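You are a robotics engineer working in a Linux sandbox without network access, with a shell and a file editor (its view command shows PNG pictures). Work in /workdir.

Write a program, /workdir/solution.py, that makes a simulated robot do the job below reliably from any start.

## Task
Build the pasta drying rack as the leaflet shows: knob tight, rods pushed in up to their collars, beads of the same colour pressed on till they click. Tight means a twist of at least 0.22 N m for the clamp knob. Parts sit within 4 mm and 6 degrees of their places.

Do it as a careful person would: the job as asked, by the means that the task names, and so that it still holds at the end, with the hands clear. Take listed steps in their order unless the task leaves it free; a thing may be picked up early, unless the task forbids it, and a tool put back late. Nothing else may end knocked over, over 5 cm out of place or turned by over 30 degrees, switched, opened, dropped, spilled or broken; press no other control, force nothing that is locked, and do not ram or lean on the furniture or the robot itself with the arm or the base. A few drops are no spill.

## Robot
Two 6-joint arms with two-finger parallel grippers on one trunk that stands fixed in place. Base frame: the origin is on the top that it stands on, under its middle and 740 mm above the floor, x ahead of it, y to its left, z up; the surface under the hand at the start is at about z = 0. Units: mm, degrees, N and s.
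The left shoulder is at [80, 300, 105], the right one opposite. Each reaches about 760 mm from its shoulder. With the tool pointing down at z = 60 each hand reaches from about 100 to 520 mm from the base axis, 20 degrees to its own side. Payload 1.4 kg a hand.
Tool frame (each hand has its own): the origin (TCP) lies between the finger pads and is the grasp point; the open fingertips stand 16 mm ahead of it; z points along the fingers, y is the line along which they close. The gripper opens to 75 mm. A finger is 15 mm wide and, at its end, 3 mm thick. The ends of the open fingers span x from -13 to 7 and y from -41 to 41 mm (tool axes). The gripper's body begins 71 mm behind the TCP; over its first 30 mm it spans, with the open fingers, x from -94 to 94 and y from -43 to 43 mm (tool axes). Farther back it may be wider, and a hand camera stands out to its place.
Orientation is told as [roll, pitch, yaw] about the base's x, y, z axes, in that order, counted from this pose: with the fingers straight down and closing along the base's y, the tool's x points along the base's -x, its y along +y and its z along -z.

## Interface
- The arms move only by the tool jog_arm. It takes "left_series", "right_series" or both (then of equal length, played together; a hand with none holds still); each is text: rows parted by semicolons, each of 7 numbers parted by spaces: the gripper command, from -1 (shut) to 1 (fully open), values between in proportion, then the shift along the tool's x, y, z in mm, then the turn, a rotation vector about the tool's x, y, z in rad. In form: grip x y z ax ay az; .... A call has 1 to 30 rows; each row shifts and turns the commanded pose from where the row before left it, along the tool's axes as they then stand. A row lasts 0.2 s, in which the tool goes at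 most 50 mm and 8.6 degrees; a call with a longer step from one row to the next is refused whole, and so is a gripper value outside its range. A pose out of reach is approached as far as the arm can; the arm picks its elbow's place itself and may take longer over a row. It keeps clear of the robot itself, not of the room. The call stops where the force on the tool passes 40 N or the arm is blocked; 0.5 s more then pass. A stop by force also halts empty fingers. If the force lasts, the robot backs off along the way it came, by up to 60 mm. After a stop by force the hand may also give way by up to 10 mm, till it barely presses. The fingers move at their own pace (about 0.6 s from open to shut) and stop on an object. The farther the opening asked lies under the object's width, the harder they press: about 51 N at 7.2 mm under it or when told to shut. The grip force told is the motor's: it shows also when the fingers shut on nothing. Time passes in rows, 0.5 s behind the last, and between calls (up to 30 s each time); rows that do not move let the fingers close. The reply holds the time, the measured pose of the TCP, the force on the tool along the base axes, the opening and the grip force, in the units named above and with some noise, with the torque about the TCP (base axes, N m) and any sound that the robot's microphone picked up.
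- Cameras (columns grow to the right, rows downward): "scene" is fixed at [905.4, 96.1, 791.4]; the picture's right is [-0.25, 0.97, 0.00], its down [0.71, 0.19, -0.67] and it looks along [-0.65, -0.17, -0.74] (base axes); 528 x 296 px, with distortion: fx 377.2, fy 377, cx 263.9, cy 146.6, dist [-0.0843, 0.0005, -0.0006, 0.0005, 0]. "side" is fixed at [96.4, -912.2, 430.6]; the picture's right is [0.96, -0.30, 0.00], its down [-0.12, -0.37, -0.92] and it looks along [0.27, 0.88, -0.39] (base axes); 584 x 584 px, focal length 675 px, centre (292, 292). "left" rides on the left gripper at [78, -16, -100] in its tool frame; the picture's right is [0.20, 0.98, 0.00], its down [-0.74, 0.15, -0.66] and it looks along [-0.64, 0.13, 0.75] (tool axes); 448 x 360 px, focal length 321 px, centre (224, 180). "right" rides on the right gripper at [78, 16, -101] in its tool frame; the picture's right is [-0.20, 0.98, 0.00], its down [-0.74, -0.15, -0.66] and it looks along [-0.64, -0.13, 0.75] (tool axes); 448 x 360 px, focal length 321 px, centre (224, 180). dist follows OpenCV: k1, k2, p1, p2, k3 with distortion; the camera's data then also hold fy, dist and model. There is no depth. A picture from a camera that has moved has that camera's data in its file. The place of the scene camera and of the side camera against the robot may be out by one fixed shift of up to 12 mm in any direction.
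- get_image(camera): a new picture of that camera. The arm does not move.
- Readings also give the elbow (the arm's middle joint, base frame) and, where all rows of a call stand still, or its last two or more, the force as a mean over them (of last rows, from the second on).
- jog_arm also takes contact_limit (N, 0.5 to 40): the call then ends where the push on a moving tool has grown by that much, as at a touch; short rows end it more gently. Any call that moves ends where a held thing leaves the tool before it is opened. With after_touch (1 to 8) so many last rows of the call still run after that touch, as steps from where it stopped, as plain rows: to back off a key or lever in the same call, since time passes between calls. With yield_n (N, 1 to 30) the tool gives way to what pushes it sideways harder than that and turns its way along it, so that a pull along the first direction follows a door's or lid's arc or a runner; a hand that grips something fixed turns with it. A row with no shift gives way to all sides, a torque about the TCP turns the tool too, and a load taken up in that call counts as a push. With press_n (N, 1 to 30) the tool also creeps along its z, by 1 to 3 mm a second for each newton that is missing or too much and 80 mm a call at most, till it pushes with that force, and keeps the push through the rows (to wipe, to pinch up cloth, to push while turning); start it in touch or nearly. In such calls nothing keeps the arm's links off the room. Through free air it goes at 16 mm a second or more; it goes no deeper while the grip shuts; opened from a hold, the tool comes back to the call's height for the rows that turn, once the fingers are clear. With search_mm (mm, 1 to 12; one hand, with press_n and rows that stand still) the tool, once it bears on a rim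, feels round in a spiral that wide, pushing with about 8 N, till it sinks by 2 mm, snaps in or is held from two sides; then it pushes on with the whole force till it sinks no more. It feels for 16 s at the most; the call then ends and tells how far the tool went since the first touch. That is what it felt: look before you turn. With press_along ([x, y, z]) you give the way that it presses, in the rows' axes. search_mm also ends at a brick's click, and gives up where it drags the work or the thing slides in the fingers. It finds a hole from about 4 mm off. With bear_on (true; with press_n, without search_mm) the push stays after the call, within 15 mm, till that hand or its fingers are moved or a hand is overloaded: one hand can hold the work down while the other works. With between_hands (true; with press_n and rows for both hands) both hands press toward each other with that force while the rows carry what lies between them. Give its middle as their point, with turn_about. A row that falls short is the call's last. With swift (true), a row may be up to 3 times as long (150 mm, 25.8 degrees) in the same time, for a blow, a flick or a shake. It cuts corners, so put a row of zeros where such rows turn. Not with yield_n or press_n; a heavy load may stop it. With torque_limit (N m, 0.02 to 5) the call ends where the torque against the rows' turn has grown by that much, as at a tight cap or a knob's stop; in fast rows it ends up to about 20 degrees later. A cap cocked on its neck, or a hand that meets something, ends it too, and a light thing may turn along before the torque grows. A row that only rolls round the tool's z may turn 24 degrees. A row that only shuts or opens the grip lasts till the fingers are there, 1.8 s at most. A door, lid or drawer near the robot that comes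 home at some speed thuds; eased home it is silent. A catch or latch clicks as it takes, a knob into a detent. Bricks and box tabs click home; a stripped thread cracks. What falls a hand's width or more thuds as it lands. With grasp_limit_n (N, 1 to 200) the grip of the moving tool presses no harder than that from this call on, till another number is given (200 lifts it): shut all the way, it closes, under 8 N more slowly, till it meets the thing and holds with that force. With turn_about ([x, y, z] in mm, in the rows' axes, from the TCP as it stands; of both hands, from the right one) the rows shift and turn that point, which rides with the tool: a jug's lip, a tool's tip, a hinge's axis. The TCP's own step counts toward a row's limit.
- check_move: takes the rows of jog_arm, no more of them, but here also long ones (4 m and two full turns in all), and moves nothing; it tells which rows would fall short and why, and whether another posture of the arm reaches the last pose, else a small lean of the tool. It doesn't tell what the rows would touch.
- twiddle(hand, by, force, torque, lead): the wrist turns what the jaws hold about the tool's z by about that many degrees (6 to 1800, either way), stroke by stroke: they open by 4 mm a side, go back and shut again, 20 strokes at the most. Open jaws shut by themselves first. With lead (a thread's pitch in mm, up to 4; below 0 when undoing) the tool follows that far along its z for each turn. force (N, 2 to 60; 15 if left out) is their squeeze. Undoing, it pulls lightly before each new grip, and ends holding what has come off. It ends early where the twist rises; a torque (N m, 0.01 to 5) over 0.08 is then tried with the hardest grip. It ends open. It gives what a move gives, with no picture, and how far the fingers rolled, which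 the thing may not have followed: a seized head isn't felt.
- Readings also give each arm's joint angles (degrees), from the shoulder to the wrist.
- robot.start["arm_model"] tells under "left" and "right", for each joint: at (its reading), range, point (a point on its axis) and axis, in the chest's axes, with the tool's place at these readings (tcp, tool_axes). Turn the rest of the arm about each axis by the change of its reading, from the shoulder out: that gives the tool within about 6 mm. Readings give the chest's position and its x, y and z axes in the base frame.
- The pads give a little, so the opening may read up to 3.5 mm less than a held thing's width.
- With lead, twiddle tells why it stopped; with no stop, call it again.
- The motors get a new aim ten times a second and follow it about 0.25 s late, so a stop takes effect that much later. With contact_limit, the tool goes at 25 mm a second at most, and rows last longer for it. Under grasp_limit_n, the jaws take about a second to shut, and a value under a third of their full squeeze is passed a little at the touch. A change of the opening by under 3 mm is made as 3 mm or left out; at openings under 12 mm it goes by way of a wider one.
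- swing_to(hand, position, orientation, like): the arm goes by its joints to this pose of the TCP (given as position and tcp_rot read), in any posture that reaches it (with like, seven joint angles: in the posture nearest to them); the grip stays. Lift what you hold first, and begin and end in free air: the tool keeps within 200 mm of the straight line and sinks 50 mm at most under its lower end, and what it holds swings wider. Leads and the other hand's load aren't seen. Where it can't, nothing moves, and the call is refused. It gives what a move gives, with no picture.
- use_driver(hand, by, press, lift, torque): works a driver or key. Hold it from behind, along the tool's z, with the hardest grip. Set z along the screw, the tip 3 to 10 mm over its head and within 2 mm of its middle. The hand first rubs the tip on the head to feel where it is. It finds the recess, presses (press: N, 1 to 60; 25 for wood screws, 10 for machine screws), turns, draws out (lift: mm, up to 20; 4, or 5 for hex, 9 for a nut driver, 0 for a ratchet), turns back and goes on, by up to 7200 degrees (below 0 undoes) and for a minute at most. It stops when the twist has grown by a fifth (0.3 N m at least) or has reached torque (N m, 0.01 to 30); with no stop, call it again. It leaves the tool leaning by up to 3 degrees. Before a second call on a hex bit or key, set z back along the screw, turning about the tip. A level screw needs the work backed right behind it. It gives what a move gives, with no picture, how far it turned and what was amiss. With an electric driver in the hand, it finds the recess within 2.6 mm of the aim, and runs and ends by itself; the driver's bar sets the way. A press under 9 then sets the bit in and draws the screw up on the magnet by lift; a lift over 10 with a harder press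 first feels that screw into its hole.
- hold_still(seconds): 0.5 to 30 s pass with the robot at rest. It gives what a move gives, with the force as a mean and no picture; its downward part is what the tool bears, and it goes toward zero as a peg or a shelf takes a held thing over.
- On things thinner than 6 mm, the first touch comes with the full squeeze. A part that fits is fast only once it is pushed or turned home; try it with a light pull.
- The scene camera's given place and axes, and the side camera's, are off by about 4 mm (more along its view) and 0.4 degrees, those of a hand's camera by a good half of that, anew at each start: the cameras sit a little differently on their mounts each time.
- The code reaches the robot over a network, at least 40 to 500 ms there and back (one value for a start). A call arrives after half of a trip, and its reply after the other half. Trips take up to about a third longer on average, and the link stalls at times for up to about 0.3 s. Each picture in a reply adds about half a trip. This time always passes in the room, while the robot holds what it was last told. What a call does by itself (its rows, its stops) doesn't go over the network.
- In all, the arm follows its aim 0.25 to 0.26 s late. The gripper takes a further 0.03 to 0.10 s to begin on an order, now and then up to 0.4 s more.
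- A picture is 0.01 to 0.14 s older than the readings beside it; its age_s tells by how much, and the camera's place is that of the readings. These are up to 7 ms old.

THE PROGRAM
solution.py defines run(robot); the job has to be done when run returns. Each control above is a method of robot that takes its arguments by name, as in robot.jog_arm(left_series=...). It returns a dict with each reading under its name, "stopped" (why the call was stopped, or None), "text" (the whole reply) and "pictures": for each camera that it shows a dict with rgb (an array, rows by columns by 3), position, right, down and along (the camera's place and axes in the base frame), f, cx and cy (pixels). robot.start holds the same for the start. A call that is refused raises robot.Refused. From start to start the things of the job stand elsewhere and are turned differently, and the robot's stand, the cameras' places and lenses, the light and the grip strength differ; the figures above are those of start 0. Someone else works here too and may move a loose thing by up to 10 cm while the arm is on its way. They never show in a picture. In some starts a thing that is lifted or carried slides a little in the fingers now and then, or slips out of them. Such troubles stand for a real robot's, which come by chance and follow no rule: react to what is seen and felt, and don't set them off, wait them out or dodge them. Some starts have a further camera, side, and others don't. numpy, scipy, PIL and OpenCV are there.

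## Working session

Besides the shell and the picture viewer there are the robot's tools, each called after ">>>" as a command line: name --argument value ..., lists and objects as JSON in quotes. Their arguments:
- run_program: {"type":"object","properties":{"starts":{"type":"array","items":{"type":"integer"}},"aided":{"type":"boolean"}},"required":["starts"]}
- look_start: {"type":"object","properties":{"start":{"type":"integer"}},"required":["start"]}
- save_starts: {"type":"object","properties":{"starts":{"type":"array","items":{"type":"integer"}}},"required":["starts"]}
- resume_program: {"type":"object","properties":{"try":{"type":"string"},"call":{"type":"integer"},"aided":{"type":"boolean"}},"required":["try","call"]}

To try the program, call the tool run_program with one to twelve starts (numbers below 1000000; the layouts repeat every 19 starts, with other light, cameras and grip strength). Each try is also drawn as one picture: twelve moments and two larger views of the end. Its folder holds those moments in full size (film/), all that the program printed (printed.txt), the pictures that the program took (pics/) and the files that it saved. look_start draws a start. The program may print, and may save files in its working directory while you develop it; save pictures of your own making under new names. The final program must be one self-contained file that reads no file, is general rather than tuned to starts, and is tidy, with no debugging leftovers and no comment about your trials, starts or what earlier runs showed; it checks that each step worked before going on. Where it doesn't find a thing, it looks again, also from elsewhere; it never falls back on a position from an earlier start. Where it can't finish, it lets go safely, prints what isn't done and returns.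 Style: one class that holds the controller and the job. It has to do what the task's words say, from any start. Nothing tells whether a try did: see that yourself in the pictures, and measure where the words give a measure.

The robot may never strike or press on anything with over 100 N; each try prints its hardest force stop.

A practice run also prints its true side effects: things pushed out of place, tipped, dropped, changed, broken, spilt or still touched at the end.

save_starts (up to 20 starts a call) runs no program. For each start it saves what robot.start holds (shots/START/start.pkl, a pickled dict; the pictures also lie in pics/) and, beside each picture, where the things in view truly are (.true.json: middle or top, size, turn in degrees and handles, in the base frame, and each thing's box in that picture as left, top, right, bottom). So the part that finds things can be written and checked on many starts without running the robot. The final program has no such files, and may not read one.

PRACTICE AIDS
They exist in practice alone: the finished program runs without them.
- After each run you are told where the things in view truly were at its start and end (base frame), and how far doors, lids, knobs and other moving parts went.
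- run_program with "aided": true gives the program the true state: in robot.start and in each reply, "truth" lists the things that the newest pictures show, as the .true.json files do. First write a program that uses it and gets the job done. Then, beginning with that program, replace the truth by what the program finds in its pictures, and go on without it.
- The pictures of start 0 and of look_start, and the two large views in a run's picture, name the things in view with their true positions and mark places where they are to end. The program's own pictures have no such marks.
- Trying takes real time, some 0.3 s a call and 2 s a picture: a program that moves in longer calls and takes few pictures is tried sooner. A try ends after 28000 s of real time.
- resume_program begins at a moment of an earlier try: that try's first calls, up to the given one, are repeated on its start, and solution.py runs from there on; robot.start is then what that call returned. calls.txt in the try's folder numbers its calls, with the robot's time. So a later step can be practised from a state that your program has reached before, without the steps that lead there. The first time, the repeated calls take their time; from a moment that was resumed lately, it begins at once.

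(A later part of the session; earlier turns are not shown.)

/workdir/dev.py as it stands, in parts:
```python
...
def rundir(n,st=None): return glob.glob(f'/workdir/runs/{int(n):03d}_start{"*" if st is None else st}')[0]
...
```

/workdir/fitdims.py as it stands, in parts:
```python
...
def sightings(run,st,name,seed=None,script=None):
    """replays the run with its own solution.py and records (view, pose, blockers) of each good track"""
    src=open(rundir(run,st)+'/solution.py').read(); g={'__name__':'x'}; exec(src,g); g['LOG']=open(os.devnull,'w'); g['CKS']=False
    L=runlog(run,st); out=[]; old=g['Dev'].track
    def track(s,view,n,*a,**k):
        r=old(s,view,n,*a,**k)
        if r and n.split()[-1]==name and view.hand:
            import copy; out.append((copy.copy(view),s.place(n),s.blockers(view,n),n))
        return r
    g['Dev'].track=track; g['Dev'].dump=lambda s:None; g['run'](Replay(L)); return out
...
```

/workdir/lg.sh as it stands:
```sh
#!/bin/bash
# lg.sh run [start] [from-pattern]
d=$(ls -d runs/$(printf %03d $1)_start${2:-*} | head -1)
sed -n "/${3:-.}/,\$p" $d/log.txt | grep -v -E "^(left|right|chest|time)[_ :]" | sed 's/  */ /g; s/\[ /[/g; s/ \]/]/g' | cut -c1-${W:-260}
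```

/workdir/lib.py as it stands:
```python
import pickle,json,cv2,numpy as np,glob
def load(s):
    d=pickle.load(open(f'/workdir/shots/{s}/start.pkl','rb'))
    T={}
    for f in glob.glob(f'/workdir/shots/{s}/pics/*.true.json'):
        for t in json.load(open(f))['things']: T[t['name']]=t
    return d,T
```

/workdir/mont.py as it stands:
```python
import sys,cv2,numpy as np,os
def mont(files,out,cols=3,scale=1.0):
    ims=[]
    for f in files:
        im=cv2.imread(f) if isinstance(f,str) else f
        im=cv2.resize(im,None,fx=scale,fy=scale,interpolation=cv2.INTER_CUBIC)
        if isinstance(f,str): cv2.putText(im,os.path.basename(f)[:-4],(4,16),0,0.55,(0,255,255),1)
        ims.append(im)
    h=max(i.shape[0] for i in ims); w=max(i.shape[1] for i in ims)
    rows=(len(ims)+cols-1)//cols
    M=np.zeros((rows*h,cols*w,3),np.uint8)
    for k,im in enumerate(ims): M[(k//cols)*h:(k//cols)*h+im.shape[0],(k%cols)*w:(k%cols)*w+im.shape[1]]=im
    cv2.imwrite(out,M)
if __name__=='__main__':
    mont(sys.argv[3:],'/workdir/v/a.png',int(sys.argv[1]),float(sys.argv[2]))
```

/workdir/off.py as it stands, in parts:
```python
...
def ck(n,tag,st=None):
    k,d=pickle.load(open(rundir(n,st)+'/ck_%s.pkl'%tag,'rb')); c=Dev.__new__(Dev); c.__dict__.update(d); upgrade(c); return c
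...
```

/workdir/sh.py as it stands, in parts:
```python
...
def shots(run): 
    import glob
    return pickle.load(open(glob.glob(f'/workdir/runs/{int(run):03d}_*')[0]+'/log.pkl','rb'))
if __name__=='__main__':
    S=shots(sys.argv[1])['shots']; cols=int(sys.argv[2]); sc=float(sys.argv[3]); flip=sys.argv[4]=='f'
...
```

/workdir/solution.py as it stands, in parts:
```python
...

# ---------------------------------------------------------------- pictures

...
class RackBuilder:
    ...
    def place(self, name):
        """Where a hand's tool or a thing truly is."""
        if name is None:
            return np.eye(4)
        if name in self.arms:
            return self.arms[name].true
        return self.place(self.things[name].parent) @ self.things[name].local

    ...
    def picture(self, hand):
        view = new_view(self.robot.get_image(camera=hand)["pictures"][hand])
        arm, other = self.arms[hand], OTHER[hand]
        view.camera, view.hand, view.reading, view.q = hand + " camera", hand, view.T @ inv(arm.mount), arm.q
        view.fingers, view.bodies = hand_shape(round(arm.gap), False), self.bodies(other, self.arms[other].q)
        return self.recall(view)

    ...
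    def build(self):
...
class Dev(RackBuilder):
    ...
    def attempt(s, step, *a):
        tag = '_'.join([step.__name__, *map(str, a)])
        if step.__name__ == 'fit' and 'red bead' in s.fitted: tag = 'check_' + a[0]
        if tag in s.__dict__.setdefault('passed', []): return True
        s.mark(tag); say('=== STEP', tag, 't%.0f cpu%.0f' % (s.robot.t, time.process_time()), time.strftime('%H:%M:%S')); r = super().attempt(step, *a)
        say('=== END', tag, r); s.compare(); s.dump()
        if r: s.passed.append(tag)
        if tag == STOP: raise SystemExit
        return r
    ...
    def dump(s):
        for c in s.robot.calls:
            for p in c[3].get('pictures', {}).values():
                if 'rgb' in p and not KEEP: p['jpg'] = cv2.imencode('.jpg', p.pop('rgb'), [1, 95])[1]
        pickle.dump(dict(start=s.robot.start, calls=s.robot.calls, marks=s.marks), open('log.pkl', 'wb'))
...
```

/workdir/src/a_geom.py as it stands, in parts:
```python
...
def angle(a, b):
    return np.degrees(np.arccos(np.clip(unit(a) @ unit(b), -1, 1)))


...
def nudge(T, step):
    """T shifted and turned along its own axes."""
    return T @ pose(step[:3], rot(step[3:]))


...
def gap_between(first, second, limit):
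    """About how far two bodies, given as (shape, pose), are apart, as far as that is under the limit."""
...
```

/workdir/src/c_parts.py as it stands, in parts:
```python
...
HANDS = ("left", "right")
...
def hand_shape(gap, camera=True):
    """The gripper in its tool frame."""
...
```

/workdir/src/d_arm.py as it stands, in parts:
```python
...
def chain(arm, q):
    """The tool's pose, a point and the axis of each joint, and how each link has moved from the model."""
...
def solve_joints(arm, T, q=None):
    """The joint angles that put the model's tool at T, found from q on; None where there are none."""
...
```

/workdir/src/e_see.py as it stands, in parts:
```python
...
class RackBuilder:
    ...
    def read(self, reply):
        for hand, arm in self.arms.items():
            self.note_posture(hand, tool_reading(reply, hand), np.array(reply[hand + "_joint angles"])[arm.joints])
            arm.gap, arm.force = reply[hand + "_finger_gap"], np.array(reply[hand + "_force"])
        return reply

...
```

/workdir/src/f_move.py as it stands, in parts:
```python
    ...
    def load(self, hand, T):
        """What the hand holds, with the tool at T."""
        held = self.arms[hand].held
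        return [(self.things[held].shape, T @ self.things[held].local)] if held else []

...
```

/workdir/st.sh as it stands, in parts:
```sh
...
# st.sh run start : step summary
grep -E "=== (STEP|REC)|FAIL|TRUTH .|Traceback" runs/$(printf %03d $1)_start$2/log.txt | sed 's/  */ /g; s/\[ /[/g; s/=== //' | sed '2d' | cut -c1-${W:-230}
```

View /workdir/v/a.png

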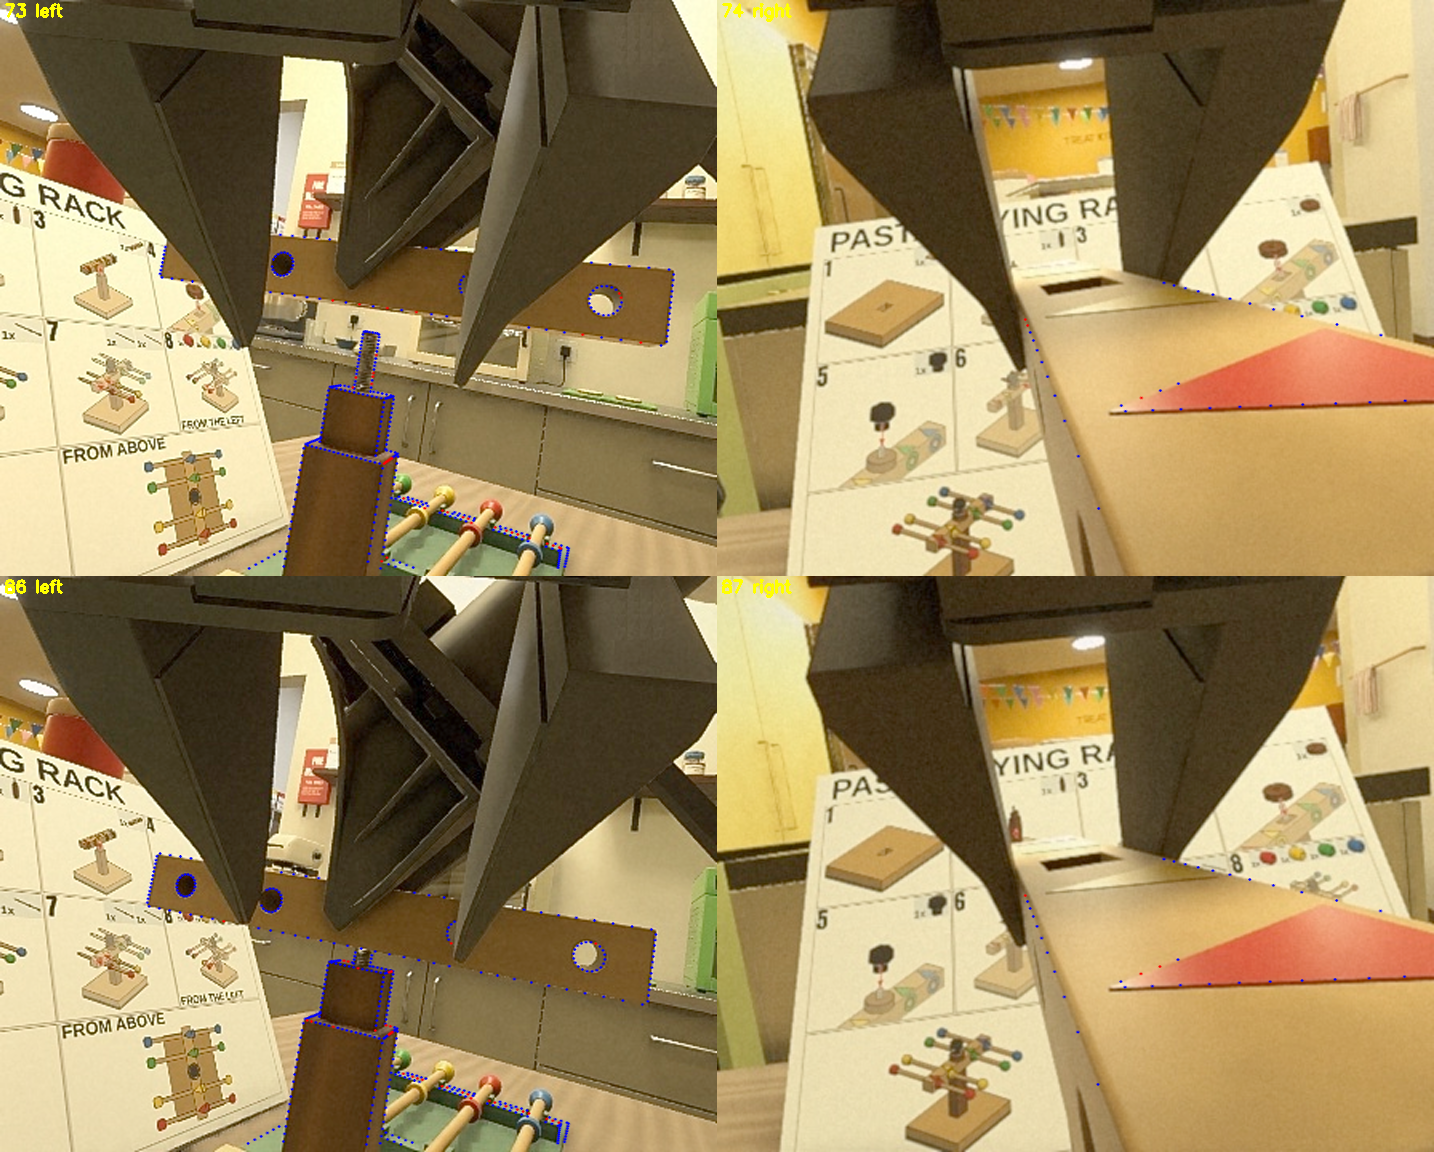

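```bash
cd /workdir && cat > adv.py <<'EOF'
import sys,re,glob
for d in sorted(glob.glob('runs/%03d_start*'%int(sys.argv[1]))):
    o={}; 
    for l in open(d+'/log.txt'):
        m=re.match(r'\s+ADV (.*?) (\d+) (True|False)',l)
        if m: o.setdefault(m[1],[]).append(m[2] if m[3]=='True' else '!'+m[2])
        m=re.match(r'\s+RUB (.*?) [\d.]+ from \[(.*?)\] to \[(.*?)\]',l)
        if m:
            a,b=[list(map(float,x.split())) for x in (m[2],m[3])]; k=1 if 'rod' in m[1] or 'bead' in m[1] else 2
            o.setdefault(m[1],[]).append('R%.0f'%abs(b[k]-a[k]))
    def sq(v):
        v=[x for x in v if x not in('48','75','105','135')]; r=[]
        for x in v:
            if r and r[-1][0]==x: r[-1][1]+=1
            else: r.append([x,1])
        return ' '.join(x if n==1 else '%sx%d'%(x,n) for x,n in r)
    print(d[5:], ' | '.join('%s: %s'%(k[0]+k.split()[-1][:1] if ' ' in k else k,sq(v)) for k,v in o.items()))
EOF
python3 adv.py 33
```

```text
033_start24 post: 8 22 | beam: !8x43 8 25 | disc: 8 25 | knob: 8 | br: 12 26 !75 | gr: 12 26 !135x2 | yr: !12 12 26 !135 | rr: 12 26 | bb: !10x2 10 | gb: 10 | yb: !10x6 10 | rb: !10x8 10
033_start28 post: 8 22 | beam: 8 25 | disc: 8 25 | knob: 8 | br: 12 !26 R3 26 | gr: 12 !26 R4 26 | yr: 12 26 | rr: !12x2 12 26 | bb: !10 10 | gb: 10 | yb: !10x6 10 | rb: !10x4 10
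033_start33 post: !8x2 8 22 | beam: !8x28 8 25 | disc: 8 25 | knob: 8 | br: 12 26 !105 | gr: 12 !26 R4 26 | yr: 12 !26 R2 26 | rr: 12 !26 R5 26 | bb: !10x7 10 | gb: !10 10 | yb: 10 | rb: !10x2 10
033_start41 post: 8 22 | beam: !8x28 8 25 | disc: 8 25 | knob: 8 | br: 12 !26 R4 26 | gr: 12 !26 R3 26 | yr: 12 26 | rr: 12 !26 R3 26 | bb: 10 | gb: !10x56
```

```bash
cd /workdir && W=175 ./lg.sh 33 24 "STEP fit_bead_red" | grep -n "" | sed -n '1,200p' | grep -B42 -m1 "FAIL" | cut -d: -f2- | grep -v -E "^ (post|tray|holder)"
```

```text
 beam True m0.71 n82 d[0.2 0.3 -0.3] [-0.2 -0.1 -0.3] -> [313.5 -35.1 150.9] y6.5 t1.0
 red rod True m0.79 n99 d[0.2 -0. 0.] [-0. 0. -0.3] -> [226.8 -49.4 150.7] y6.2 t0.7
#888 t1260 PIC left
 beam True m0.62 n22 d[-0.2 -0.4 0.2] [-0.1 0.1 0.] -> [313.4 -35.4 151.] y6.6 t1.1
 red rod True m0.79 n66 d[0.2 0. -0.] [-0. -0. -0.1] -> [226.8 -49.5 150.7] y6.1 t0.7
 red bead True m0.71 n34 d[-0.3 1.3 1.5] [-0.2 0.2 0.1] -> [209.4 88.6 152.] y6.1 t1.2
#889 t1262 l 4r d[4.2 -3.9 2.] at[213.7 86. 164.5] dq[-0.2 -0.2 0.6 -0.7 0.1 -0.4] F[-0.7 0.7 -0.4] M[-0.01, 0.03, -0.01] g19.6 
#890 t1264 l 7r d[0.6 -12.9 -0.] at[214.3 73. 164.5] dq[-0.1 -0.2 0.6 -0.7 -0.1 -0.2] F[0.7 0.4 -0.4] M[-0.04, 0.01, -0.04] g19.6 
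#891 t1264 PIC right
 beam True m0.72 n84 d[0.4 0.3 -0.2] [-0.1 0.1 -0.2] -> [313.7 -35.2 150.9] y6.5 t1.1
 red rod True m0.79 n99 d[0.2 0. 0.] [0. 0. -0.3] -> [227. -49.4 150.8] y6.1 t0.6
#892 t1264 PIC left
 beam True m0.72 n21 d[-0.1 -0.4 0.2] [-0.3 0.1 0.1] -> [313.7 -35.5 151.] y6.6 t1.1
 red rod True m0.93 n26 d[-0. 0. -0.] [0. 0. -0.1] -> [227. -49.4 150.8] y6.1 t0.6
 red bead True m0.66 n32 d[-0.2 0.7 0.9] [-0.2 0.1 -0.1] -> [214.3 72.2 153.7] y6.2 t1.1
 ADV red bead 10 True aside [2. 0. 1.5] from [2.2 16.1 1.9] to [0.3 3.3 2.1]
#893 t1266 l 3r d[-0.2 -0.8 -0.1] at[214.2 72.6 164.] dq[0.3 -0.2 0.2 -4.1 -1.2 -0.1] F[-1.9 5.5 -2.4] M[-0.04, -0.01, -0.01] g19.6 
#893 t1266 r 2r d[-1.8 0.1 0.4] at[230.2 -96.4 151.2] dq[0.1 -0.2 -1. -3.5 -2.6 0.1] F[1.1 -3.9 -1.2] M[0.05, -0.01, 0.01] g8.9 
#894 t1267 l 4r d[0.3 -0.9 0.5] at[214.5 71.7 164.4] dq[0.4 -0.2 -0.1 -9.2 -3.1 -0.3] F[-3.3 9. -4.] M[-0.03, -0.05, -0.01] g19.6 
#894 t1267 r 3r d[0.1 1. 0.1] at[230.4 -95.3 151.3] dq[0.5 -0. -1.2 -6.5 -5. 0.1] F[-0.5 -6.2 -0.7] M[0.11, -0.01, 0.03] g8.9 
#895 t1269 l 4r d[0.2 -1.1 0.1] at[214.6 70.5 164.5] dq[0.6 -0. -0.5 -14.2 -4.8 -0.4] F[-1.2 10.2 -0.3] M[0.04, 0.02, 0.02] g19.6 
#895 t1269 r 3r d[-0. 1. 0.3] at[230.4 -94.4 151.7] dq[0.9 0.1 -1.6 -9. -7.4 -0.1] F[-0.4 -11.2 -0.4] M[0.07, -0.06, 0.08] g8.9 
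#896 t1270 l 4r d[0.2 -0.6 0.1] at[214.8 70. 164.6] dq[1. 0.3 -0.9 -18. -6. -0.2] F[-2.4 14.8 -0.6] M[0.07, 0.05, 0.04] g19.6 
#896 t1270 r 3r d[0.2 0.4 0.1] at[230.5 -93.9 151.8] dq[1.4 0.1 -1.8 -11.1 -9.5 -0.] F[-0.9 -13.2 -1.] M[0.08, -0.06, 0.03] g8.9 
#897 t1271 l 4r d[-0.2 -0.8 0.2] at[214.6 69.2 164.7] dq[0. 0. 0. 0. 0. 0.] F[-2.1 15.8 -0.8] M[0.01, -0.01, 0.03] g19.6 left hand out of reach, approached as far as the arm c
#897 t1271 r 3r d[0. 0.7 0.1] at[230.6 -93.2 151.8] dq[0. 0. 0. 0. 0. 0.] F[-0.2 -15.2 -1.] M[0.08, -0.02, 0.04] g8.9 left hand out of reach, approached as far as the arm can:
#898 t1272 l 3r d[0. -0.5 -0.] at[214.6 68.7 164.7] dq[-0.3 -0.1 1. 0.7 0.6 0.3] F[-1.5 13.5 2.7] M[0.08, 0.06, -0.02] g19.6 
#898 t1272 r 3r d[0.7 -0.1 0.4] at[231.2 -93.3 152.2] dq[-0.3 -0.5 -0.1 -0.4 1. 0.1] F[0.7 -12.5 1.5] M[-0.21, -0.01, 0.09] g8.9 
#899 t1273 l 1r d[0.2 -0.3 0.2] at[214.8 68.4 165.] dq[-0.2 -0.2 0.6 -0.2 -0.3 -0.4] F[0.5 12.5 3.4] M[0.16, 0.08, -0.04] g19.6 
#900 t1274 l 1r d[9.8 -37.4 4.7] at[224.6 31. 169.6] dq[-0.7 -0.5 1.5 7.7 2.8 -1.5] F[-1. 10.5 0.2] M[-0.85, -0.07, 0.26] g39.6 
#901 t1277 l 11r d[1.5 0.1 16.4] at[226.1 31.1 186.] dq[0.4 1.2 -7.6 9.2 2. -0.7] F[-1.4 10.1 -11.6] M[-0.4, -0.22, 0.17] g39.7 
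#902 t1282 r 20r d[3.4 13.1 12.7] at[239.5 -52.6 183.3] dq[0.9 0.9 0.9 7.3 9.2 -2.4] F[2. -14. 0.5] M[1.64, 0.45, -0.27] g9.0 
#903 t1282 PIC left
 beam False m0.17 n194 d[0.1 -0.8 0.6] [-0.3 0.3 0.7] -> [313.7 -35.2 151.1] y6.6 t1.1
 red rod False m0.37 n159 d[0.1 -5.7 6.7] [6.7 -0.1 1.3] -> [232.9 -7.2 195.3] y7.8 t14.8
#904 t1282 PIC right
 beam False m0.16 n133 d[-2. -0.5 0.] [0.2 0.6 0.1] -> [313.7 -35.2 151.1] y6.6 t1.1
 red rod False m0.31 n101 d[-0.1 -1. -17.] [-13.8 0. -0.7] -> [234.6 -6. 195.1] y7.7 t14.8
!!! FAIL the beam is not where it was
```

```bash
cd /workdir && python3 - <<'EOF'
from off import *
import re
for st in (24,28,33,41):
    L=pickle.load(open(rundir(33,st)+'/log.pkl','rb'))
    for c in L['calls']:
        t=c[3]['text']
        if 'reach' in t or c[3].get('stopped'):
            print(st,c[0],[l for l in t.split('\n') if 'reach' in l or 'stop' in l],c[3].get('stopped'), c[3]['left_joint angles'],c[3]['right_joint angles'], list(c[2]))
EOF
W=175 ./lg.sh 33 41 "STEP fit_bead_blue" | grep -B12 -A22 -m1 "FAIL" | grep -v -E "^ (post|tray|holder|beam|blue)"
```

```text
24 292 ['right hand out of reach, approached as far as the arm can: row 3 (row 3: the arm would meet the other arm; short by 4.0 mm and 1.0 degrees)'] None [33.5, 2.4, 0.0, 77.0, 79.7, 63.4, -51.6] [54.9, -1.5, 0.0, 104.0, 44.3, 117.5, 37.2] ['right_series']
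24 454 ['stopped in row 4 (left hand): the torque grew by the amount asked; the commanded pose is now the measured one'] stopped in row 4 (left hand): the torque grew by the amount asked; the commanded pose is now the measured one [59.7, 17.8, 0.0, 69.3, 67.0, 117.1, 41.9] [-9.5, -14.1, 0.0, 97.3, 86.7, 91.6, -0.1] ['left_series', 'torque_limit']
24 897 ['left hand out of reach, approached as far as the arm can: row 3 (row 3: the arm would meet the other arm; short by 3.0 mm and 1.0 degrees)'] None [58.4, 4.0, 0.0, 90.2, 78.1, 87.4, -26.5] [40.8, -13.2, 0.0, 111.5, 61.3, 61.0, -51.5] ['left_series', 'right_series']
24 912 ['stops so far: 1, the hardest at 47 N', 'stopped in row 14 (left hand): the force on the tool passed its limit at 47 N (the readings are from after the stop) (hand on the other arm); the commanded pose is now the measured one'] stopped in row 14 (left hand): the force on the tool passed its limit at 47 N (the readings are from after the stop) (hand on the other arm); the commanded pose is now the measured one [25.2, -17.0, 0.0, 111.3, 26.1, 45.6, 12.6] [35.4, -13.6, 0.0, 114.3, 14.4, 31.0, -39.5] ['left_series']
28 308 ['stopped in row 6 (left hand): the torque grew by the amount asked; the commanded pose is now the measured one'] stopped in row 6 (left hand): the torque grew by the amount asked; the commanded pose is now the measured one [64.5, 6.4, 0.0, 84.1, 62.4, 109.1, 32.9] [-10.2, -15.4, 0.0, 98.3, 85.9, 89.8, -0.4] ['left_series', 'torque_limit']
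33 437 ['stopped in row 6 (right hand): the torque grew by the amount asked; the commanded pose is now the measured one'] stopped in row 6 (right hand): the torque grew by the amount asked; the commanded pose is now the measured one [-9.9, -15.6, 0.0, 99.0, 85.7, 90.3, 0.2] [25.6, 5.3, 0.0, 85.2, 62.7, 68.5, -33.5] ['right_series', 'torque_limit']
41 43 ['right hand out of reach, approached as far as the arm can: row 15 (row 15: the arm would meet the other arm; short by 6.0 mm and 2.0 degrees)'] None [66.3, 8.5, 0.0, 87.2, 72.2, 110.9, 62.2] [46.9, -25.7, 0.0, 116.8, 66.9, 77.9, -27.4] ['right_series']
41 405 ['stopped in row 5 (left hand): the torque grew by the amount asked; the commanded pose is now the measured one'] stopped in row 5 (left hand): the torque grew by the amount asked; the commanded pose is now the measured one [69.3, -1.5, 0.0, 90.9, 63.1, 114.8, 42.7] [-9.6, -15.1, 0.0, 97.8, 86.1, 89.8, -0.1] ['left_series', 'torque_limit']
41 610 ['right hand out of reach, approached as far as the arm can: row 1 (row 1: the arm would meet the other arm; short by 3.0 mm and 1.0 degrees)'] None [38.7, 9.9, 0.0, 83.3, 79.9, 83.1, -53.1] [39.6, 4.2, 0.0, 95.9, 55.4, 65.5, -43.4] ['left_series', 'right_series']
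41 612 ['left hand out of reach, approached as far as the arm can: row 1 (row 1: the arm would meet the other arm; short by 6.0 mm and 1.0 degrees)'] None [38.7, 10.2, 0.0, 83.1, 80.0, 83.2, -53.4] [39.5, 4.3, 0.0, 96.0, 55.3, 65.6, -43.1] ['left_series', 'right_series']
41 624 ['right hand out of reach, approached as far as the arm can: row 16 (row 16: the arm would meet the other arm; short by 27.0 mm and 3.0 degrees)'] None [-84.2, -15.2, 0.0, 123.6, 75.2, 87.2, 5.9] [75.0, 30.1, 0.0, 54.5, 16.8, 77.6, 3.1] ['right_series']
41 629 ['left hand out of reach, approached as far as the arm can: row 1 (row 1: the arm would meet the other arm; short by 4.0 mm and 1.0 degrees)'] None [-84.9, -14.2, 0.0, 112.6, 85.0, 87.8, 5.3] [75.0, 30.3, 0.0, 54.4, 16.9, 77.7, 3.0] ['left_series']
41 637 ['right hand out of reach, approached as far as the arm can: row 2 (row 2: the arm would meet the other arm; short by 5.0 mm and 0.0 degrees)'] None [-95.3, -14.9, 0.0, 97.6, 86.1, 89.7, -0.2] [79.7, 50.4, 0.0, 57.1, 26.0, 82.4, -6.0] ['right_series']
41 638 ['right hand out of reach, approached as far as the arm can: row 1 (row 1: the arm would meet the other arm; short by 5.0 mm and 0.0 degrees)'] None [-95.3, -14.9, 0.0, 97.6, 86.1, 89.7, -0.2] [79.7, 50.4, 0.0, 57.1, 26.0, 82.4, -6.0] ['right_series']
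#606 t1057 l 2r d[0.4 -3.9 -0.4] at[317.7 121.9 163.8] dq[0.8 0.2 -0.1 -2.3 -1.6 0.3] F[0.1 2.4 -0.2] M[0.06, 0.02, 0.05] g19.6 
#606 t1057 r 2r d[0.6 2.1 -0.4] at[313.2 -44. 148.6] dq[0.1 0.3 0.3 -2.9 -1.7 0.1] F[-1.6 -2.7 0.] M[-0.11, -0.01, -0.03] g8.9 
#607 t1059 l 4r d[0.2 -0.9 0.2] at[317.9 121.1 164.] dq[1.1 0.2 -0.3 -5.4 -4.7 0.3] F[2.1 4. 0.9] M[0.06, 0.0, 0.03] g19.6 
#607 t1059 r 3r d[0.4 0.5 0.3] at[313.6 -43.4 148.9] dq[0.7 0. -0.2 -5.8 -4.1 0.2] F[0. -5.8 -0.3] M[-0.04, 0.01, -0.01] g8.9 
#608 t1061 l 5r d[-0. -0.8 -0.2] at[317.9 120.3 163.8] dq[1.8 0.4 -0.8 -8.6 -7.9 0.2] F[-3.5 13.2 -2.5] M[0.01, -0.04, -0.02] g19.6 
#608 t1061 r 4r d[0.2 1. 0.6] at[313.8 -42.5 149.6] dq[1.5 0.1 -0.8 -9.1 -6.7 0.2] F[0.4 -10.7 -0.9] M[0.05, 0.0, 0.05] g8.9 
#609 t1062 l 5r d[-0.2 -0.8 0.1] at[317.6 119.5 163.9] dq[2.3 0.8 -1.4 -11.2 -10.3 -0.1] F[0.6 12.5 0.3] M[0.1, 0.02, -0.03] g19.6 
#609 t1062 r 3r d[0.4 0.7 0.1] at[314.2 -41.7 149.6] dq[1.8 0.1 -1. -11.6 -8.5 0.] F[-0.1 -12.2 0.2] M[-0.05, -0.02, 0.04] g8.9 
#610 t1063 l 5r d[-0. -0.4 -0.1] at[317.6 119.2 163.8] dq[0. 0. 0. 0. 0. 0.] F[0.1 13. 0.9] M[0.07, 0.03, -0.01] g19.6 right hand out of reach, approached as far as the arm ca
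#610 t1063 r 4r d[0.1 -0.1 0.1] at[314.2 -41.8 149.7] dq[0. 0. 0. 0. 0. 0.] F[1.5 -11.1 1.3] M[-0.06, 0.02, -0.03] g8.9 right hand out of reach, approached as far as the arm c
#611 t1064 l 3r d[0.8 -0.1 -0.4] at[318.4 119. 163.4] dq[-0.4 0.2 0. 1.1 1.2 -0.] F[-0.5 12. 0.4] M[0.12, 0.03, 0.0] g19.6 
#611 t1064 r 3r d[0.1 -0.3 -0.4] at[314.3 -42.1 149.3] dq[-0.6 -0.1 0.6 0.7 0.6 0.1] F[2. -9.8 1.7] M[-0.02, 0.04, 0.05] g8.9 
!!! FAIL the blue bead did not click
=== RECOVER
 TRUTH post [226 2 99] y-88 t1 e[0 0 -1] | beam [227 1 151] y-89 t1 e[-1 1 0] | disc [227 2 170] y-127 t1 e[-1 0 0] | red rod [139 0 152] y-11 t88 e[-1 2 0] | yellow rod [185 
#612 t1065 l 1r d[0.2 -0.1 0.] at[318.6 119. 163.4] dq[0. 0. 0. 0. 0. 0.] F[-1.2 14.2 -1.1] M[0.0, -0.02, -0.01] g19.6 left hand out of reach, approached as far as the arm can
#612 t1065 r 1r d[0.1 0.1 -0.1] at[314.4 -42. 149.2] dq[0. 0. 0. 0. 0. 0.] F[-1.5 -14.1 0.4] M[0.05, 0.01, 0.05] g8.9 left hand out of reach, approached as far as the arm can:
#613 t1067 l 4r d[-0.2 -0. -0.] at[318.4 118.9 163.4] dq[-0.6 -0.3 0.5 1.1 1.1 -0.5] F[3.5 6.5 4.6] M[0.22, 0.04, 0.05] g19.6 
#614 t1068 l 4r d[1.1 0.6 -2.5] at[319.4 119.5 160.9] dq[-0.6 -0.2 -0.2 1.8 1. -0.5] F[0.8 8.5 2.9] M[0.21, 0.04, 0.05] g19.6 
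#615 t1070 l 4r d[1. 0.3 -3.8] at[320.4 119.8 157.1] dq[-0.9 -0.4 -0.3 2.1 0.6 -1.2] F[0.4 9.9 3.8] M[0.16, 0.05, 0.03] g19.6 
#616 t1071 l 1r d[0.1 -0.5 -0.3] at[320.5 119.3 156.7] dq[-0.1 -0.2 0.4 -0.2 -0.1 -0.7] F[-3.3 15.4 -0.3] M[0.05, 0.07, -0.04] g19.6 
#617 t1072 l 1r d[7.2 -44.6 2.9] at[327.7 74.7 159.6] dq[-1.7 -0.1 0.1 8. 7.4 -1.3] F[-0.6 4.8 0.7] M[-0.39, 0.1, 0.01] g39.8 
#618 t1075 l 12r d[-4.2 1.4 12.6] at[323.5 76.1 172.2] dq[-0.4 -0.9 -5.5 5.4 3.7 -0.3] F[-1.8 5.6 -10.8] M[-0.06, -0.35, -0.11] g40.0 
#619 t1076 r 4r d[4.4 12.1 1.1] at[319.3 0.3 162.4] dq[0. -0.3 -0.4 3.6 3.2 0.1] F[1. -14.1 -0.6] M[0.86, 0.07, 0.56] g9.0 
#620 t1077 r 1r d[0. 13. 16.8] at[319.4 13.4 179.2] dq[-0.4 0.7 0.1 6.8 6.3 -1.5] F[-4.7 -14.2 -1.5] M[1.44, -0.47, -0.32] g38.6 
#621 t1080 r 11r d[-3.6 -3.1 31.9] at[315.8 10.3 211.] dq[-1.4 -0.2 -4.1 10.8 8.3 -3.7] F[0.2 -0.8 -3.6] M[0.28, -0.18, -0.16] g38.8 
=== END fit_bead_blue bead True
 TRUTH base [239 25 15] y-79 t0 e[-14 -23 2] | post [239 26 99] y-79 t0 e[-13 -24 -1] | beam [239 26 151] y-81 t0 e[-13 -24 0] | disc [239 26 170] y-118 t0 e[-13 -24 0] | red 
=== CHECKPOINT fit_bead_green bead 621
=== STEP fit_bead_green bead t1080 cpu83 22:03:20
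 LAY ANEW green bead
#622 t1117 l 29r d[-257.8 394.7 -113.] at[92.1 436.6 104.] dq[-10.8 0.1 -25.5 10.8 2.8 -5.9] F[0.4 0.8 -0.2] M[0.04, 0.0, 0.01] g39.6 
#623 t1118 r 1r d[0.1 -0. 0.2] at[330. 21. 228.2] dq[-1.3 0.1 -3.4 16.3 8.8 -2.9] F[0.3 -0.3 -3.5] M[0.01, -0.14, -0.05] g39.0 
#624 t1122 r 20r d[-138.7 280.8 81.6] at[191.2 301.8 309.8] dq[0. 0. 0. 0. 0. 0.] F[-2.1 -5.3 -3.3] M[0.07, 0.0, -0.04] g39.0 right hand out of reach, approached as far as the
!!! FAIL there is no way to the green bead
```

```bash
cd /workdir && cat > t46.py <<'EOF'
from off import *
def rows(t): return [np.array(r.split(),float)[1:] for r in t.split(';')]
def cmds(st,n0,n,dq):
    L=pickle.load(open(rundir(33,st)+'/log.pkl','rb')); C={c[0]:c for c in L['calls']}
    c=ck(33,'survey',st); c.read(C[n0][3]); out={}
    for h in HANDS:
        a=c.arms[h]; P=[chain(a,a.q+dq.get(h,np.zeros(6)))[0]]
        for r in rows(C[n][2][h+'_series']) if h+'_series' in C[n][2] else []: P.append(nudge(P[-1],r))
        out[h]=P
    print(st,n,[l for l in C[n][3]['text'].split('\n') if 'reach' in l][0][60:])
    k=max(map(len,out.values()))
    for i in range(max(0,k-5),k):
        B={}
        for h in HANDS:
            a=c.arms[h]; T=out[h][min(i,len(out[h])-1)]; q=solve_joints(a,T,a.q); _,_,_,links=chain(a,q)
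            B[h]=[*zip(a.links,links),(hand_shape(round(a.gap)),T)]
        g=np.array([[gap_between(x,y,80) for y in B['right']] for x in B['left']]); 
        print('  row',i,'gap %.1f'%g.min(),np.unravel_index(g.argmin(),g.shape)[0],np.unravel_index(g.argmin(),g.shape)[1],'tcp dist %.0f'%np.linalg.norm(B['left'][-1][1][:3,3]-B['right'][-1][1][:3,3]))
cmds(24,896,897,{'left':np.array([1,.3,-.9,-18,-6,-.2]),'right':np.array([1.4,.1,-1.8,-11.1,-9.5,0])})
cmds(41,609,610,{'left':np.array([2.3,.8,-1.4,-11.2,-10.3,-.1]),'right':np.array([1.8,.1,-1,-11.6,-8.5,0])})
cmds(24,291,292,{}); cmds(41,42,43,{})
EOF
python3 t46.py; for s in 24 28 33 41; do python3 - <<EOF
import re
L=open('/workdir/runs/033_start$s/log.txt').read().split('\n')
print($s,[ (re.search(r'dq\[(.*?)\]',l)[1].split()[3:5], re.search(r'F\[(.*?)\]',l)[1].split()[1]) for l in L if 'snap' in l and ' l ' in l])
EOF
done; grep -E "^#(29[0-3]) " runs/033_start24/log.txt | cut -c1-150;  grep -E "^#(4[1-4]) " runs/033_start41/log.txt | cut -c1-150
```

```text
24 897 w 3 (row 3: the arm would meet the other arm; short by 3.0 mm and 1.0 degrees)
  row 0 gap -18.2 4 4 tcp dist 27
  row 1 gap -22.2 4 4 tcp dist 19
  row 2 gap -23.2 4 4 tcp dist 13
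  row 3 gap -26.5 4 4 tcp dist 13
  row 4 gap -26.3 4 4 tcp dist 13
41 610 ow 1 (row 1: the arm would meet the other arm; short by 3.0 mm and 1.0 degrees)
  row 1 gap -21.6 4 4 tcp dist 25
  row 2 gap -25.4 4 4 tcp dist 19
  row 3 gap -26.6 4 4 tcp dist 20
  row 4 gap -29.4 4 4 tcp dist 19
  row 5 gap -27.9 4 4 tcp dist 18
24 292 ow 3 (row 3: the arm would meet the other arm; short by 4.0 mm and 1.0 degrees)
  row 0 gap 11.7 4 3 tcp dist 144
  row 1 gap 15.8 4 3 tcp dist 149
  row 2 gap 12.7 4 3 tcp dist 154
  row 3 gap 15.2 4 3 tcp dist 159
  row 4 gap 14.5 4 3 tcp dist 164
41 43 ow 15 (row 15: the arm would meet the other arm; short by 6.0 mm and 2.0 degrees)
  row 11 gap 26.7 4 4 tcp dist 171
  row 12 gap 21.2 4 4 tcp dist 158
  row 13 gap 20.6 4 4 tcp dist 146
  row 14 gap 18.9 4 4 tcp dist 139
  row 15 gap 17.7 4 4 tcp dist 136
24 [(['-14.4', '-13.1'], '18.9'), (['-19.', '-13.9'], '17.4'), (['-20.3', '-8.8'], '12.7'), (['0.', '0.'], '15.8')]
28 [(['-15.1', '-12.2'], '15.6'), (['-17.9', '-10.1'], '16.1'), (['-20.7', '-7.5'], '16.2'), (['-23.3', '-4.6'], '16.1')]
33 [(['-8.8', '-15.2'], '13.7'), (['-9.1', '-14.4'], '16.2'), (['-11.', '-13.2'], '17.5'), (['-15.1', '-11.4'], '14.6')]
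41 []
#290 t397 PIC right
#291 t399 r 8r  d[  0.1  -0.1 -16.5] at[314.3 -35.2 159.3] dq[-0.1 -0.7 -0.  -0.8 -0.1 -0. ] F[0.9 0.9 0.9] M[-0.02, 0.02, 0.0] g29.6 
#292 t400 r 4r  d[-0.9 -0.2 -0.8] at[313.4 -35.4 158.5] dq[0. 0. 0. 0. 0. 0.] F[0.3 0.5 1.6] M[0.05, 0.05, 0.04] g29.6 right hand out of reach, approa
#293 t400 PIC left
#41 t103 PIC left
#42 t107 l 15r  d[-102.5 -324.    12.1] at[222.1   5.6 156.8] dq[ 0.3  0.2 -0.7  0.2  0.6  0.2] F[ 0.8  2.5 -1.8] M[-0.01, 0.02, -0.01] g25.4 
#43 t112 r 15r  d[-53.9 186.6 -45.6] at[ 191.6 -143.7  157.6] dq[0. 0. 0. 0. 0. 0.] F[ 0.3 -0.2  1.4] M[-0.01, 0.01, -0.01] g75.0 right hand out of re
#44 t114 r 6r  d[ 29.   50.4 -77.4] at[220.6 -93.4  80.3] dq[-0.4  0.3  0.1 -0.2 -0.1 -0.1] F[-1.1  0.5  1. ] M[-0.04, 0.05, 0.0] g75.0 
```

```bash
cd /workdir && cat > t47.py <<'EOF'
from off import *
import re
for st in (24,28,33,41):
    L=pickle.load(open(rundir(33,st)+'/log.pkl','rb')); C={c[0]:c for c in L['calls']}; c=ck(33,'survey',st)
    lines=open(rundir(33,st)+'/log.txt').read().split('\n'); dq={}
    for l in lines:
        m=re.match(r'#(\d+) t\d+ ([lr]) .*dq\[(.*?)\]',l)
        if m: dq[int(m[1]),m[2]]=np.array(m[3].split(),float)
    for n,call in C.items():
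        if 'snap' in str(call[3].get('heard')) or ('reach' in call[3]['text'] and n in(897,610)):
            k=n-1 if 'reach' in call[3]['text'] else n
            c.read(C[k][3]); A={};B={}
            for h in HANDS:
                a=c.arms[h]
                for D,q in((A,a.q),(B,a.q+dq[k,h[0]])):
                    T,_,_,links=chain(a,q); D[h]=[*zip(a.links,links),(hand_shape(round(a.gap)),T)]
            f=lambda P,Q:min(gap_between(x,y,80) for x in P for y in Q)
            print(st,n,'BEFORE SHORT' if k<n else '','act-act %.0f cmdL-actR %.0f actL-cmdR %.0f cmd-cmd %.0f'%(f(A['left'],A['right']),f(B['left'],A['right']),f(A['left'],B['right']),f(B['left'],B['right'])),
              'lean',[round(angle(c.arms[h].reading[:3,2],-Z)) for h in HANDS], 'roll',[round(np.degrees(np.arcsin(c.arms[h].reading[2,1]))) for h in HANDS])
EOF
python3 t47.py
```

```text
24 684  act-act 19 cmdL-actR -1 actL-cmdR 6 cmd-cmd -16 lean [17, 38] roll [1, -10]
24 736  act-act 31 cmdL-actR 8 actL-cmdR 12 cmd-cmd -14 lean [18, 46] roll [1, -1]
24 813  act-act 12 cmdL-actR -12 actL-cmdR 3 cmd-cmd -24 lean [8, 35] roll [1, 0]
24 897 BEFORE SHORT act-act 13 cmdL-actR -11 actL-cmdR 8 cmd-cmd -18 lean [8, 35] roll [1, 0]
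28 525  act-act 27 cmdL-actR 10 actL-cmdR 9 cmd-cmd -14 lean [19, 35] roll [-2, 1]
28 569  act-act 27 cmdL-actR 10 actL-cmdR 10 cmd-cmd -13 lean [19, 35] roll [-3, 1]
28 638  act-act 30 cmdL-actR 11 actL-cmdR 12 cmd-cmd -14 lean [20, 34] roll [-4, 2]
28 701  act-act 25 cmdL-actR 6 actL-cmdR 11 cmd-cmd -14 lean [18, 35] roll [-4, 1]
33 753  act-act 27 cmdL-actR 1 actL-cmdR 9 cmd-cmd -24 lean [25, 33] roll [17, -8]
33 805  act-act 56 cmdL-actR 33 actL-cmdR 26 cmd-cmd 1 lean [29, 42] roll [7, 3]
33 851  act-act 49 cmdL-actR 27 actL-cmdR 13 cmd-cmd -7 lean [27, 32] roll [-4, 3]
33 904  act-act 34 cmdL-actR 19 actL-cmdR 13 cmd-cmd -14 lean [17, 32] roll [-4, 3]
41 610 BEFORE SHORT act-act 11 cmdL-actR -14 actL-cmdR 5 cmd-cmd -17 lean [10, 34] roll [1, 0]
```

```bash
cd /workdir && for s in 24 28 33 41; do echo $s; grep "ADV .* bead 10 True" runs/033_start$s/log.txt | sed 's/  */ /g'; done; python3 - <<'EOF'
from off import *
L=pickle.load(open(rundir(33,24)+'/log.pkl','rb')); C={c[0]:c for c in L['calls']}
tr=C[888][3]['truth']; tr=tr['things'] if isinstance(tr,dict) else tr
print([t for t in tr if 'red' in t['name']])
EOF
python3 cr.py 33 24 4 4 "887:red rod,80,60" "888:red bead,80,60" "891:red rod,80,60" "892:red bead,80,60" 2>&1 | tail -3; cat cr.py
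```

```text
24
 ADV blue bead 10 True aside [0. 0. 1.] from [ 0.3 17. 1.9] to [-0.3 2.6 1.7]
 ADV green bead 10 True aside [0. 0. 0.] from [-0.5 15.2 -0.8] to [0.2 3.3 0.6]
 ADV yellow bead 10 True aside [-0.5 0. 1.5] from [ 0.4 16.1 0.7] to [-0.3 2.9 1.6]
 ADV red bead 10 True aside [2. 0. 1.5] from [ 2.2 16.1 1.9] to [0.3 3.3 2.1]
28
 ADV blue bead 10 True aside [ 0. 0. -0.5] from [ 0.9 14.2 -0.8] to [-0.6 6. 1.2]
 ADV green bead 10 True aside [0. 0. 0.] from [ 1.1 14. 0.1] to [-0.4 2.9 0.8]
 ADV yellow bead 10 True aside [-2. 0. 1.] from [-1.2 16.1 1.1] to [-0.4 4.2 1.6]
 ADV red bead 10 True aside [-0.5 0. 1.5] from [-1. 15.6 0. ] to [-0.3 4.3 2.3]
33
 ADV blue bead 10 True aside [0. 0. 1.] from [-0.9 15.5 -0.9] to [-0.6 3.1 1.5]
 ADV green bead 10 True aside [-0.5 0. 0.5] from [-0.8 14.4 -1.2] to [-0.6 5.1 1.2]
 ADV yellow bead 10 True aside [0. 0. 0.] from [ 0.4 15.7 -0.4] to [-0.3 4.6 1.2]
 ADV red bead 10 True aside [0.5 0. 0.5] from [ 0.8 14.6 0.9] to [0.1 6.2 1.8]
41
 ADV blue bead 10 True aside [0. 0. 0.] from [ 0.9 15.1 -0.6] to [-0. 5.3 1.1]
[{'name': 'red drying rod', 'centre': [226.0, -49.0, 151.0], 'size': [22.0, 22.0, 240.0], 'yaw': -169.0, 'tilt': 89, 'foot_top_z': [136.0, 165.0]}, {'name': 'red end bead', 'centre': [209.0, 88.0, 151.0], 'size': [20.0, 20.0, 22.0], 'yaw': -86.0, 'tilt': 88, 'foot_top_z': [140.0, 161.0]}]
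# cr.py run start cols scale n:x,y,w,h ...   (x,y in the picture as stored; 'n:name' centres on a tracked thing)
from off import *
L=runlog(sys.argv[1],sys.argv[2]); ims=[]
for a in sys.argv[5:]:
    n,r=a.split(':'); n=int(n); r=r.split(',')
    if r[0][0].isalpha():
        px=[m[2] for m in L['marks'][n] if m[0]==r[0].replace('_',' ')][-1]; r=[*((px.min(0)+px.max(0))/2),*r[1:]]
    crop=[float(x) for x in r]
    for m in ([{},None] if os.environ.get('BOTH') else [{} if os.environ.get('RAW') else None]): ims.append(overlay(L,n,m,float(sys.argv[4]),crop,float(os.environ.get('G',.7))))
mont(ims,'v/a.png',int(sys.argv[3]))
```

```bash
cd /workdir && ls runs/033_start24 | head -50 | tr '\n' ' '; ls runs/033_start24/pics | head -8; ls runs/033_start24/pics | wc -l; cp -r src src_bak33; cp solution.py v/sol33.py; df -h . | tail -1; du -sh runs
```

```text
calls.txt ck_check_blue_rod.pkl ck_check_green_rod.pkl ck_check_red_rod.pkl ck_check_yellow_rod.pkl ck_fit_bead_blue_bead.pkl ck_fit_bead_green_bead.pkl ck_fit_bead_red_bead.pkl ck_fit_bead_yellow_bead.pkl ck_fit_beam.pkl ck_fit_blue_rod.pkl ck_fit_disc.pkl ck_fit_green_rod.pkl ck_fit_post.pkl ck_fit_red_rod.pkl ck_fit_yellow_rod.pkl ck_park_left.pkl ck_park_right.pkl ck_start_knob.pkl ck_survey.pkl ck_tighten_knob.pkl film film.png log.pkl log.txt pics printed.txt solution.py 000_left.json
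000_left.png
000_right.json
000_right.png
000_scene.json
000_scene.png
000_side.json
000_side.png
530
/dev/vda        252G  3.4G   78G   5% /
1.6G	runs
```

```bash
cd /workdir && ls runs/033_start24/pics | sed -n '9,14p;500,503p' | tr '\n' ' ' && cat > oprec.py <<'EOF'
OPS = []; _depth = [0]
def _record(name, opaque=True):
    f = getattr(Dev, name)
    def g(s, *a, **k):
        if _depth[0] == 0 and hasattr(s, 'fitted') and 'blue bead' in s.things and name != 'find':
            OPS.append((name, s.robot.n, () if name == 'read' else a, {h: (x.play.copy(), x.held) for h, x in s.arms.items()}, s.things['knob'].local))
        _depth[0] += opaque
        try: r = f(s, *a, **k)
        finally: _depth[0] -= opaque
        if name == 'find' and r and _depth[0] == 0: OPS.append(('found', s.robot.n, (a[1], s.place(a[1])), None, None))
        return r
    setattr(Dev, name, g)
for _n in ('read', 'look', 'behold', 'take_in_hand', 'leave_in', 'put_lying', 'loosen', 'put', 'expect', 'allow_for_play', 'attach', 'find'): _record(_n)
for _n in ('advance', 'mark', 'renew_rack', 'push_home', 'is_home'): _record(_n, False)
EOF
cat > rerec.py <<'EOF'
# exact replay of a run with its own program, to record the estimator's operations
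import sys,os,pickle,cv2
from dev import rundir
d=rundir(int(sys.argv[1]),int(sys.argv[2])); L=pickle.load(open(d+'/log.pkl','rb'))
src=open(d+'/solution.py').read()+'\n'+open('/workdir/oprec.py').read()
G={'__name__':'x'}; exec(compile(src,'sol','exec'),G); G['CKS']=False; G['LOG']=open('/workdir/v/rerec%s.txt'%sys.argv[2],'w')
class R:
    class Refused(Exception): pass
    start=L['start']; it=iter(L['calls'])
    def __getattr__(s,k):
        def call(**kw):
            c=next(s.it); assert c[1]==k and c[2].get('camera')==kw.get('camera'),(c[0],c[1],k); r=dict(c[3])
            if k=='get_image':
                cam=kw['camera']; r['pictures']={cam:dict(r['pictures'][cam],rgb=cv2.imread(d+'/pics/%03d_%s.png'%(c[0],cam))[...,::-1].copy())}
            return r
        return call
G['Dev'].dump=lambda s:None
c=G['Dev'](G['Rec'](R()))
try: c.build()
except BaseException as e: print('ended',repr(e))
print(c.robot.n,len(L['calls'])); pickle.dump(G['OPS'],open(d+'/ops.pkl','wb'))
EOF
export OMP_NUM_THREADS=1; (for s in 24 28; do python3 rerec.py 33 $s | tail -2; done) & (for s in 33 41; do python3 rerec.py 33 $s | tail -2; done); wait
```

```text
001_scene.json 001_scene.png 009_left.json 009_left.png 010_scene.json 010_scene.png 945_right.png 946_left.json 946_left.png 949_right.json ended TypeError("'NoneType' object is not subscriptable")
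6 1009
ended TypeError("'NoneType' object is not subscriptable")
6 924
ended TypeError("'NoneType' object is not subscriptable")
6 724
ended TypeError("'NoneType' object is not subscriptable")
6 1046[ WARN:0@1.005] global loadsave.cpp:275 findDecoder imread_('/workdir/runs/033_start24/pics/007_left.png'): can't open/read file: check file path/integrity
[ WARN:0@1.172] global loadsave.cpp:275 findDecoder imread_('/workdir/runs/033_start33/pics/007_left.png'): can't open/read file: check file path/integrity
[ WARN:0@0.680] global loadsave.cpp:275 findDecoder imread_('/workdir/runs/033_start28/pics/007_left.png'): can't open/read file: check file path/integrity
[ WARN:0@0.915] global loadsave.cpp:275 findDecoder imread_('/workdir/runs/033_start41/pics/007_left.png'): can't open/read file: check file path/integrity
```

```bash
cd /workdir && ls runs/033_start24/pics/*.png | sed -n '5,12p' | xargs -n1 basename | tr '\n' ' '; head -12 runs/033_start24/calls.txt | cut -c1-80; python3 - <<'EOF'
s=open('rerec.py').read()
s=s.replace("cv2.imread(d+'/pics/%03d_%s.png'%(c[0],cam))","cv2.imread(next(PICS))").replace("class R:","import glob\nPICS=iter(sorted((p for p in glob.glob(d+'/pics/*.png') if '/000_' not in p),key=lambda p:int(os.path.basename(p).split('_')[0])))\nclass R:")
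open('rerec.py','w').write(s)
EOF
export OMP_NUM_THREADS=1; (for s in 24 28; do python3 rerec.py 33 $s | tail -2; done) & (for s in 33 41; do python3 rerec.py 33 $s | tail -2; done); wait
```

```text
001_scene.png 009_left.png 010_scene.png 012_left.png 014_left.png 017_right.png 018_scene.png 020_right.png 1 0.3 s get_image
2 2.6 s jog_arm
3 4.6 s jog_arm
4 6.9 s jog_arm
5 8.9 s jog_arm
6 12.3 s jog_arm
7 12.4 s get_image
8 12.5 s get_image
9 14.3 s jog_arm
10 14.4 s get_image
11 16.4 s jog_arm
12 16.5 s get_image
Trouble: the green rod is not where it was
1009 1009
Trouble: the knob is not where it was
924 924
Trouble: the knob is not where it was
724 724
Not done: green bead, yellow bead, red bead, last check of the blue rod, last check of the green rod, last check of the yellow rod, last check of the red rod
1046 1046
```

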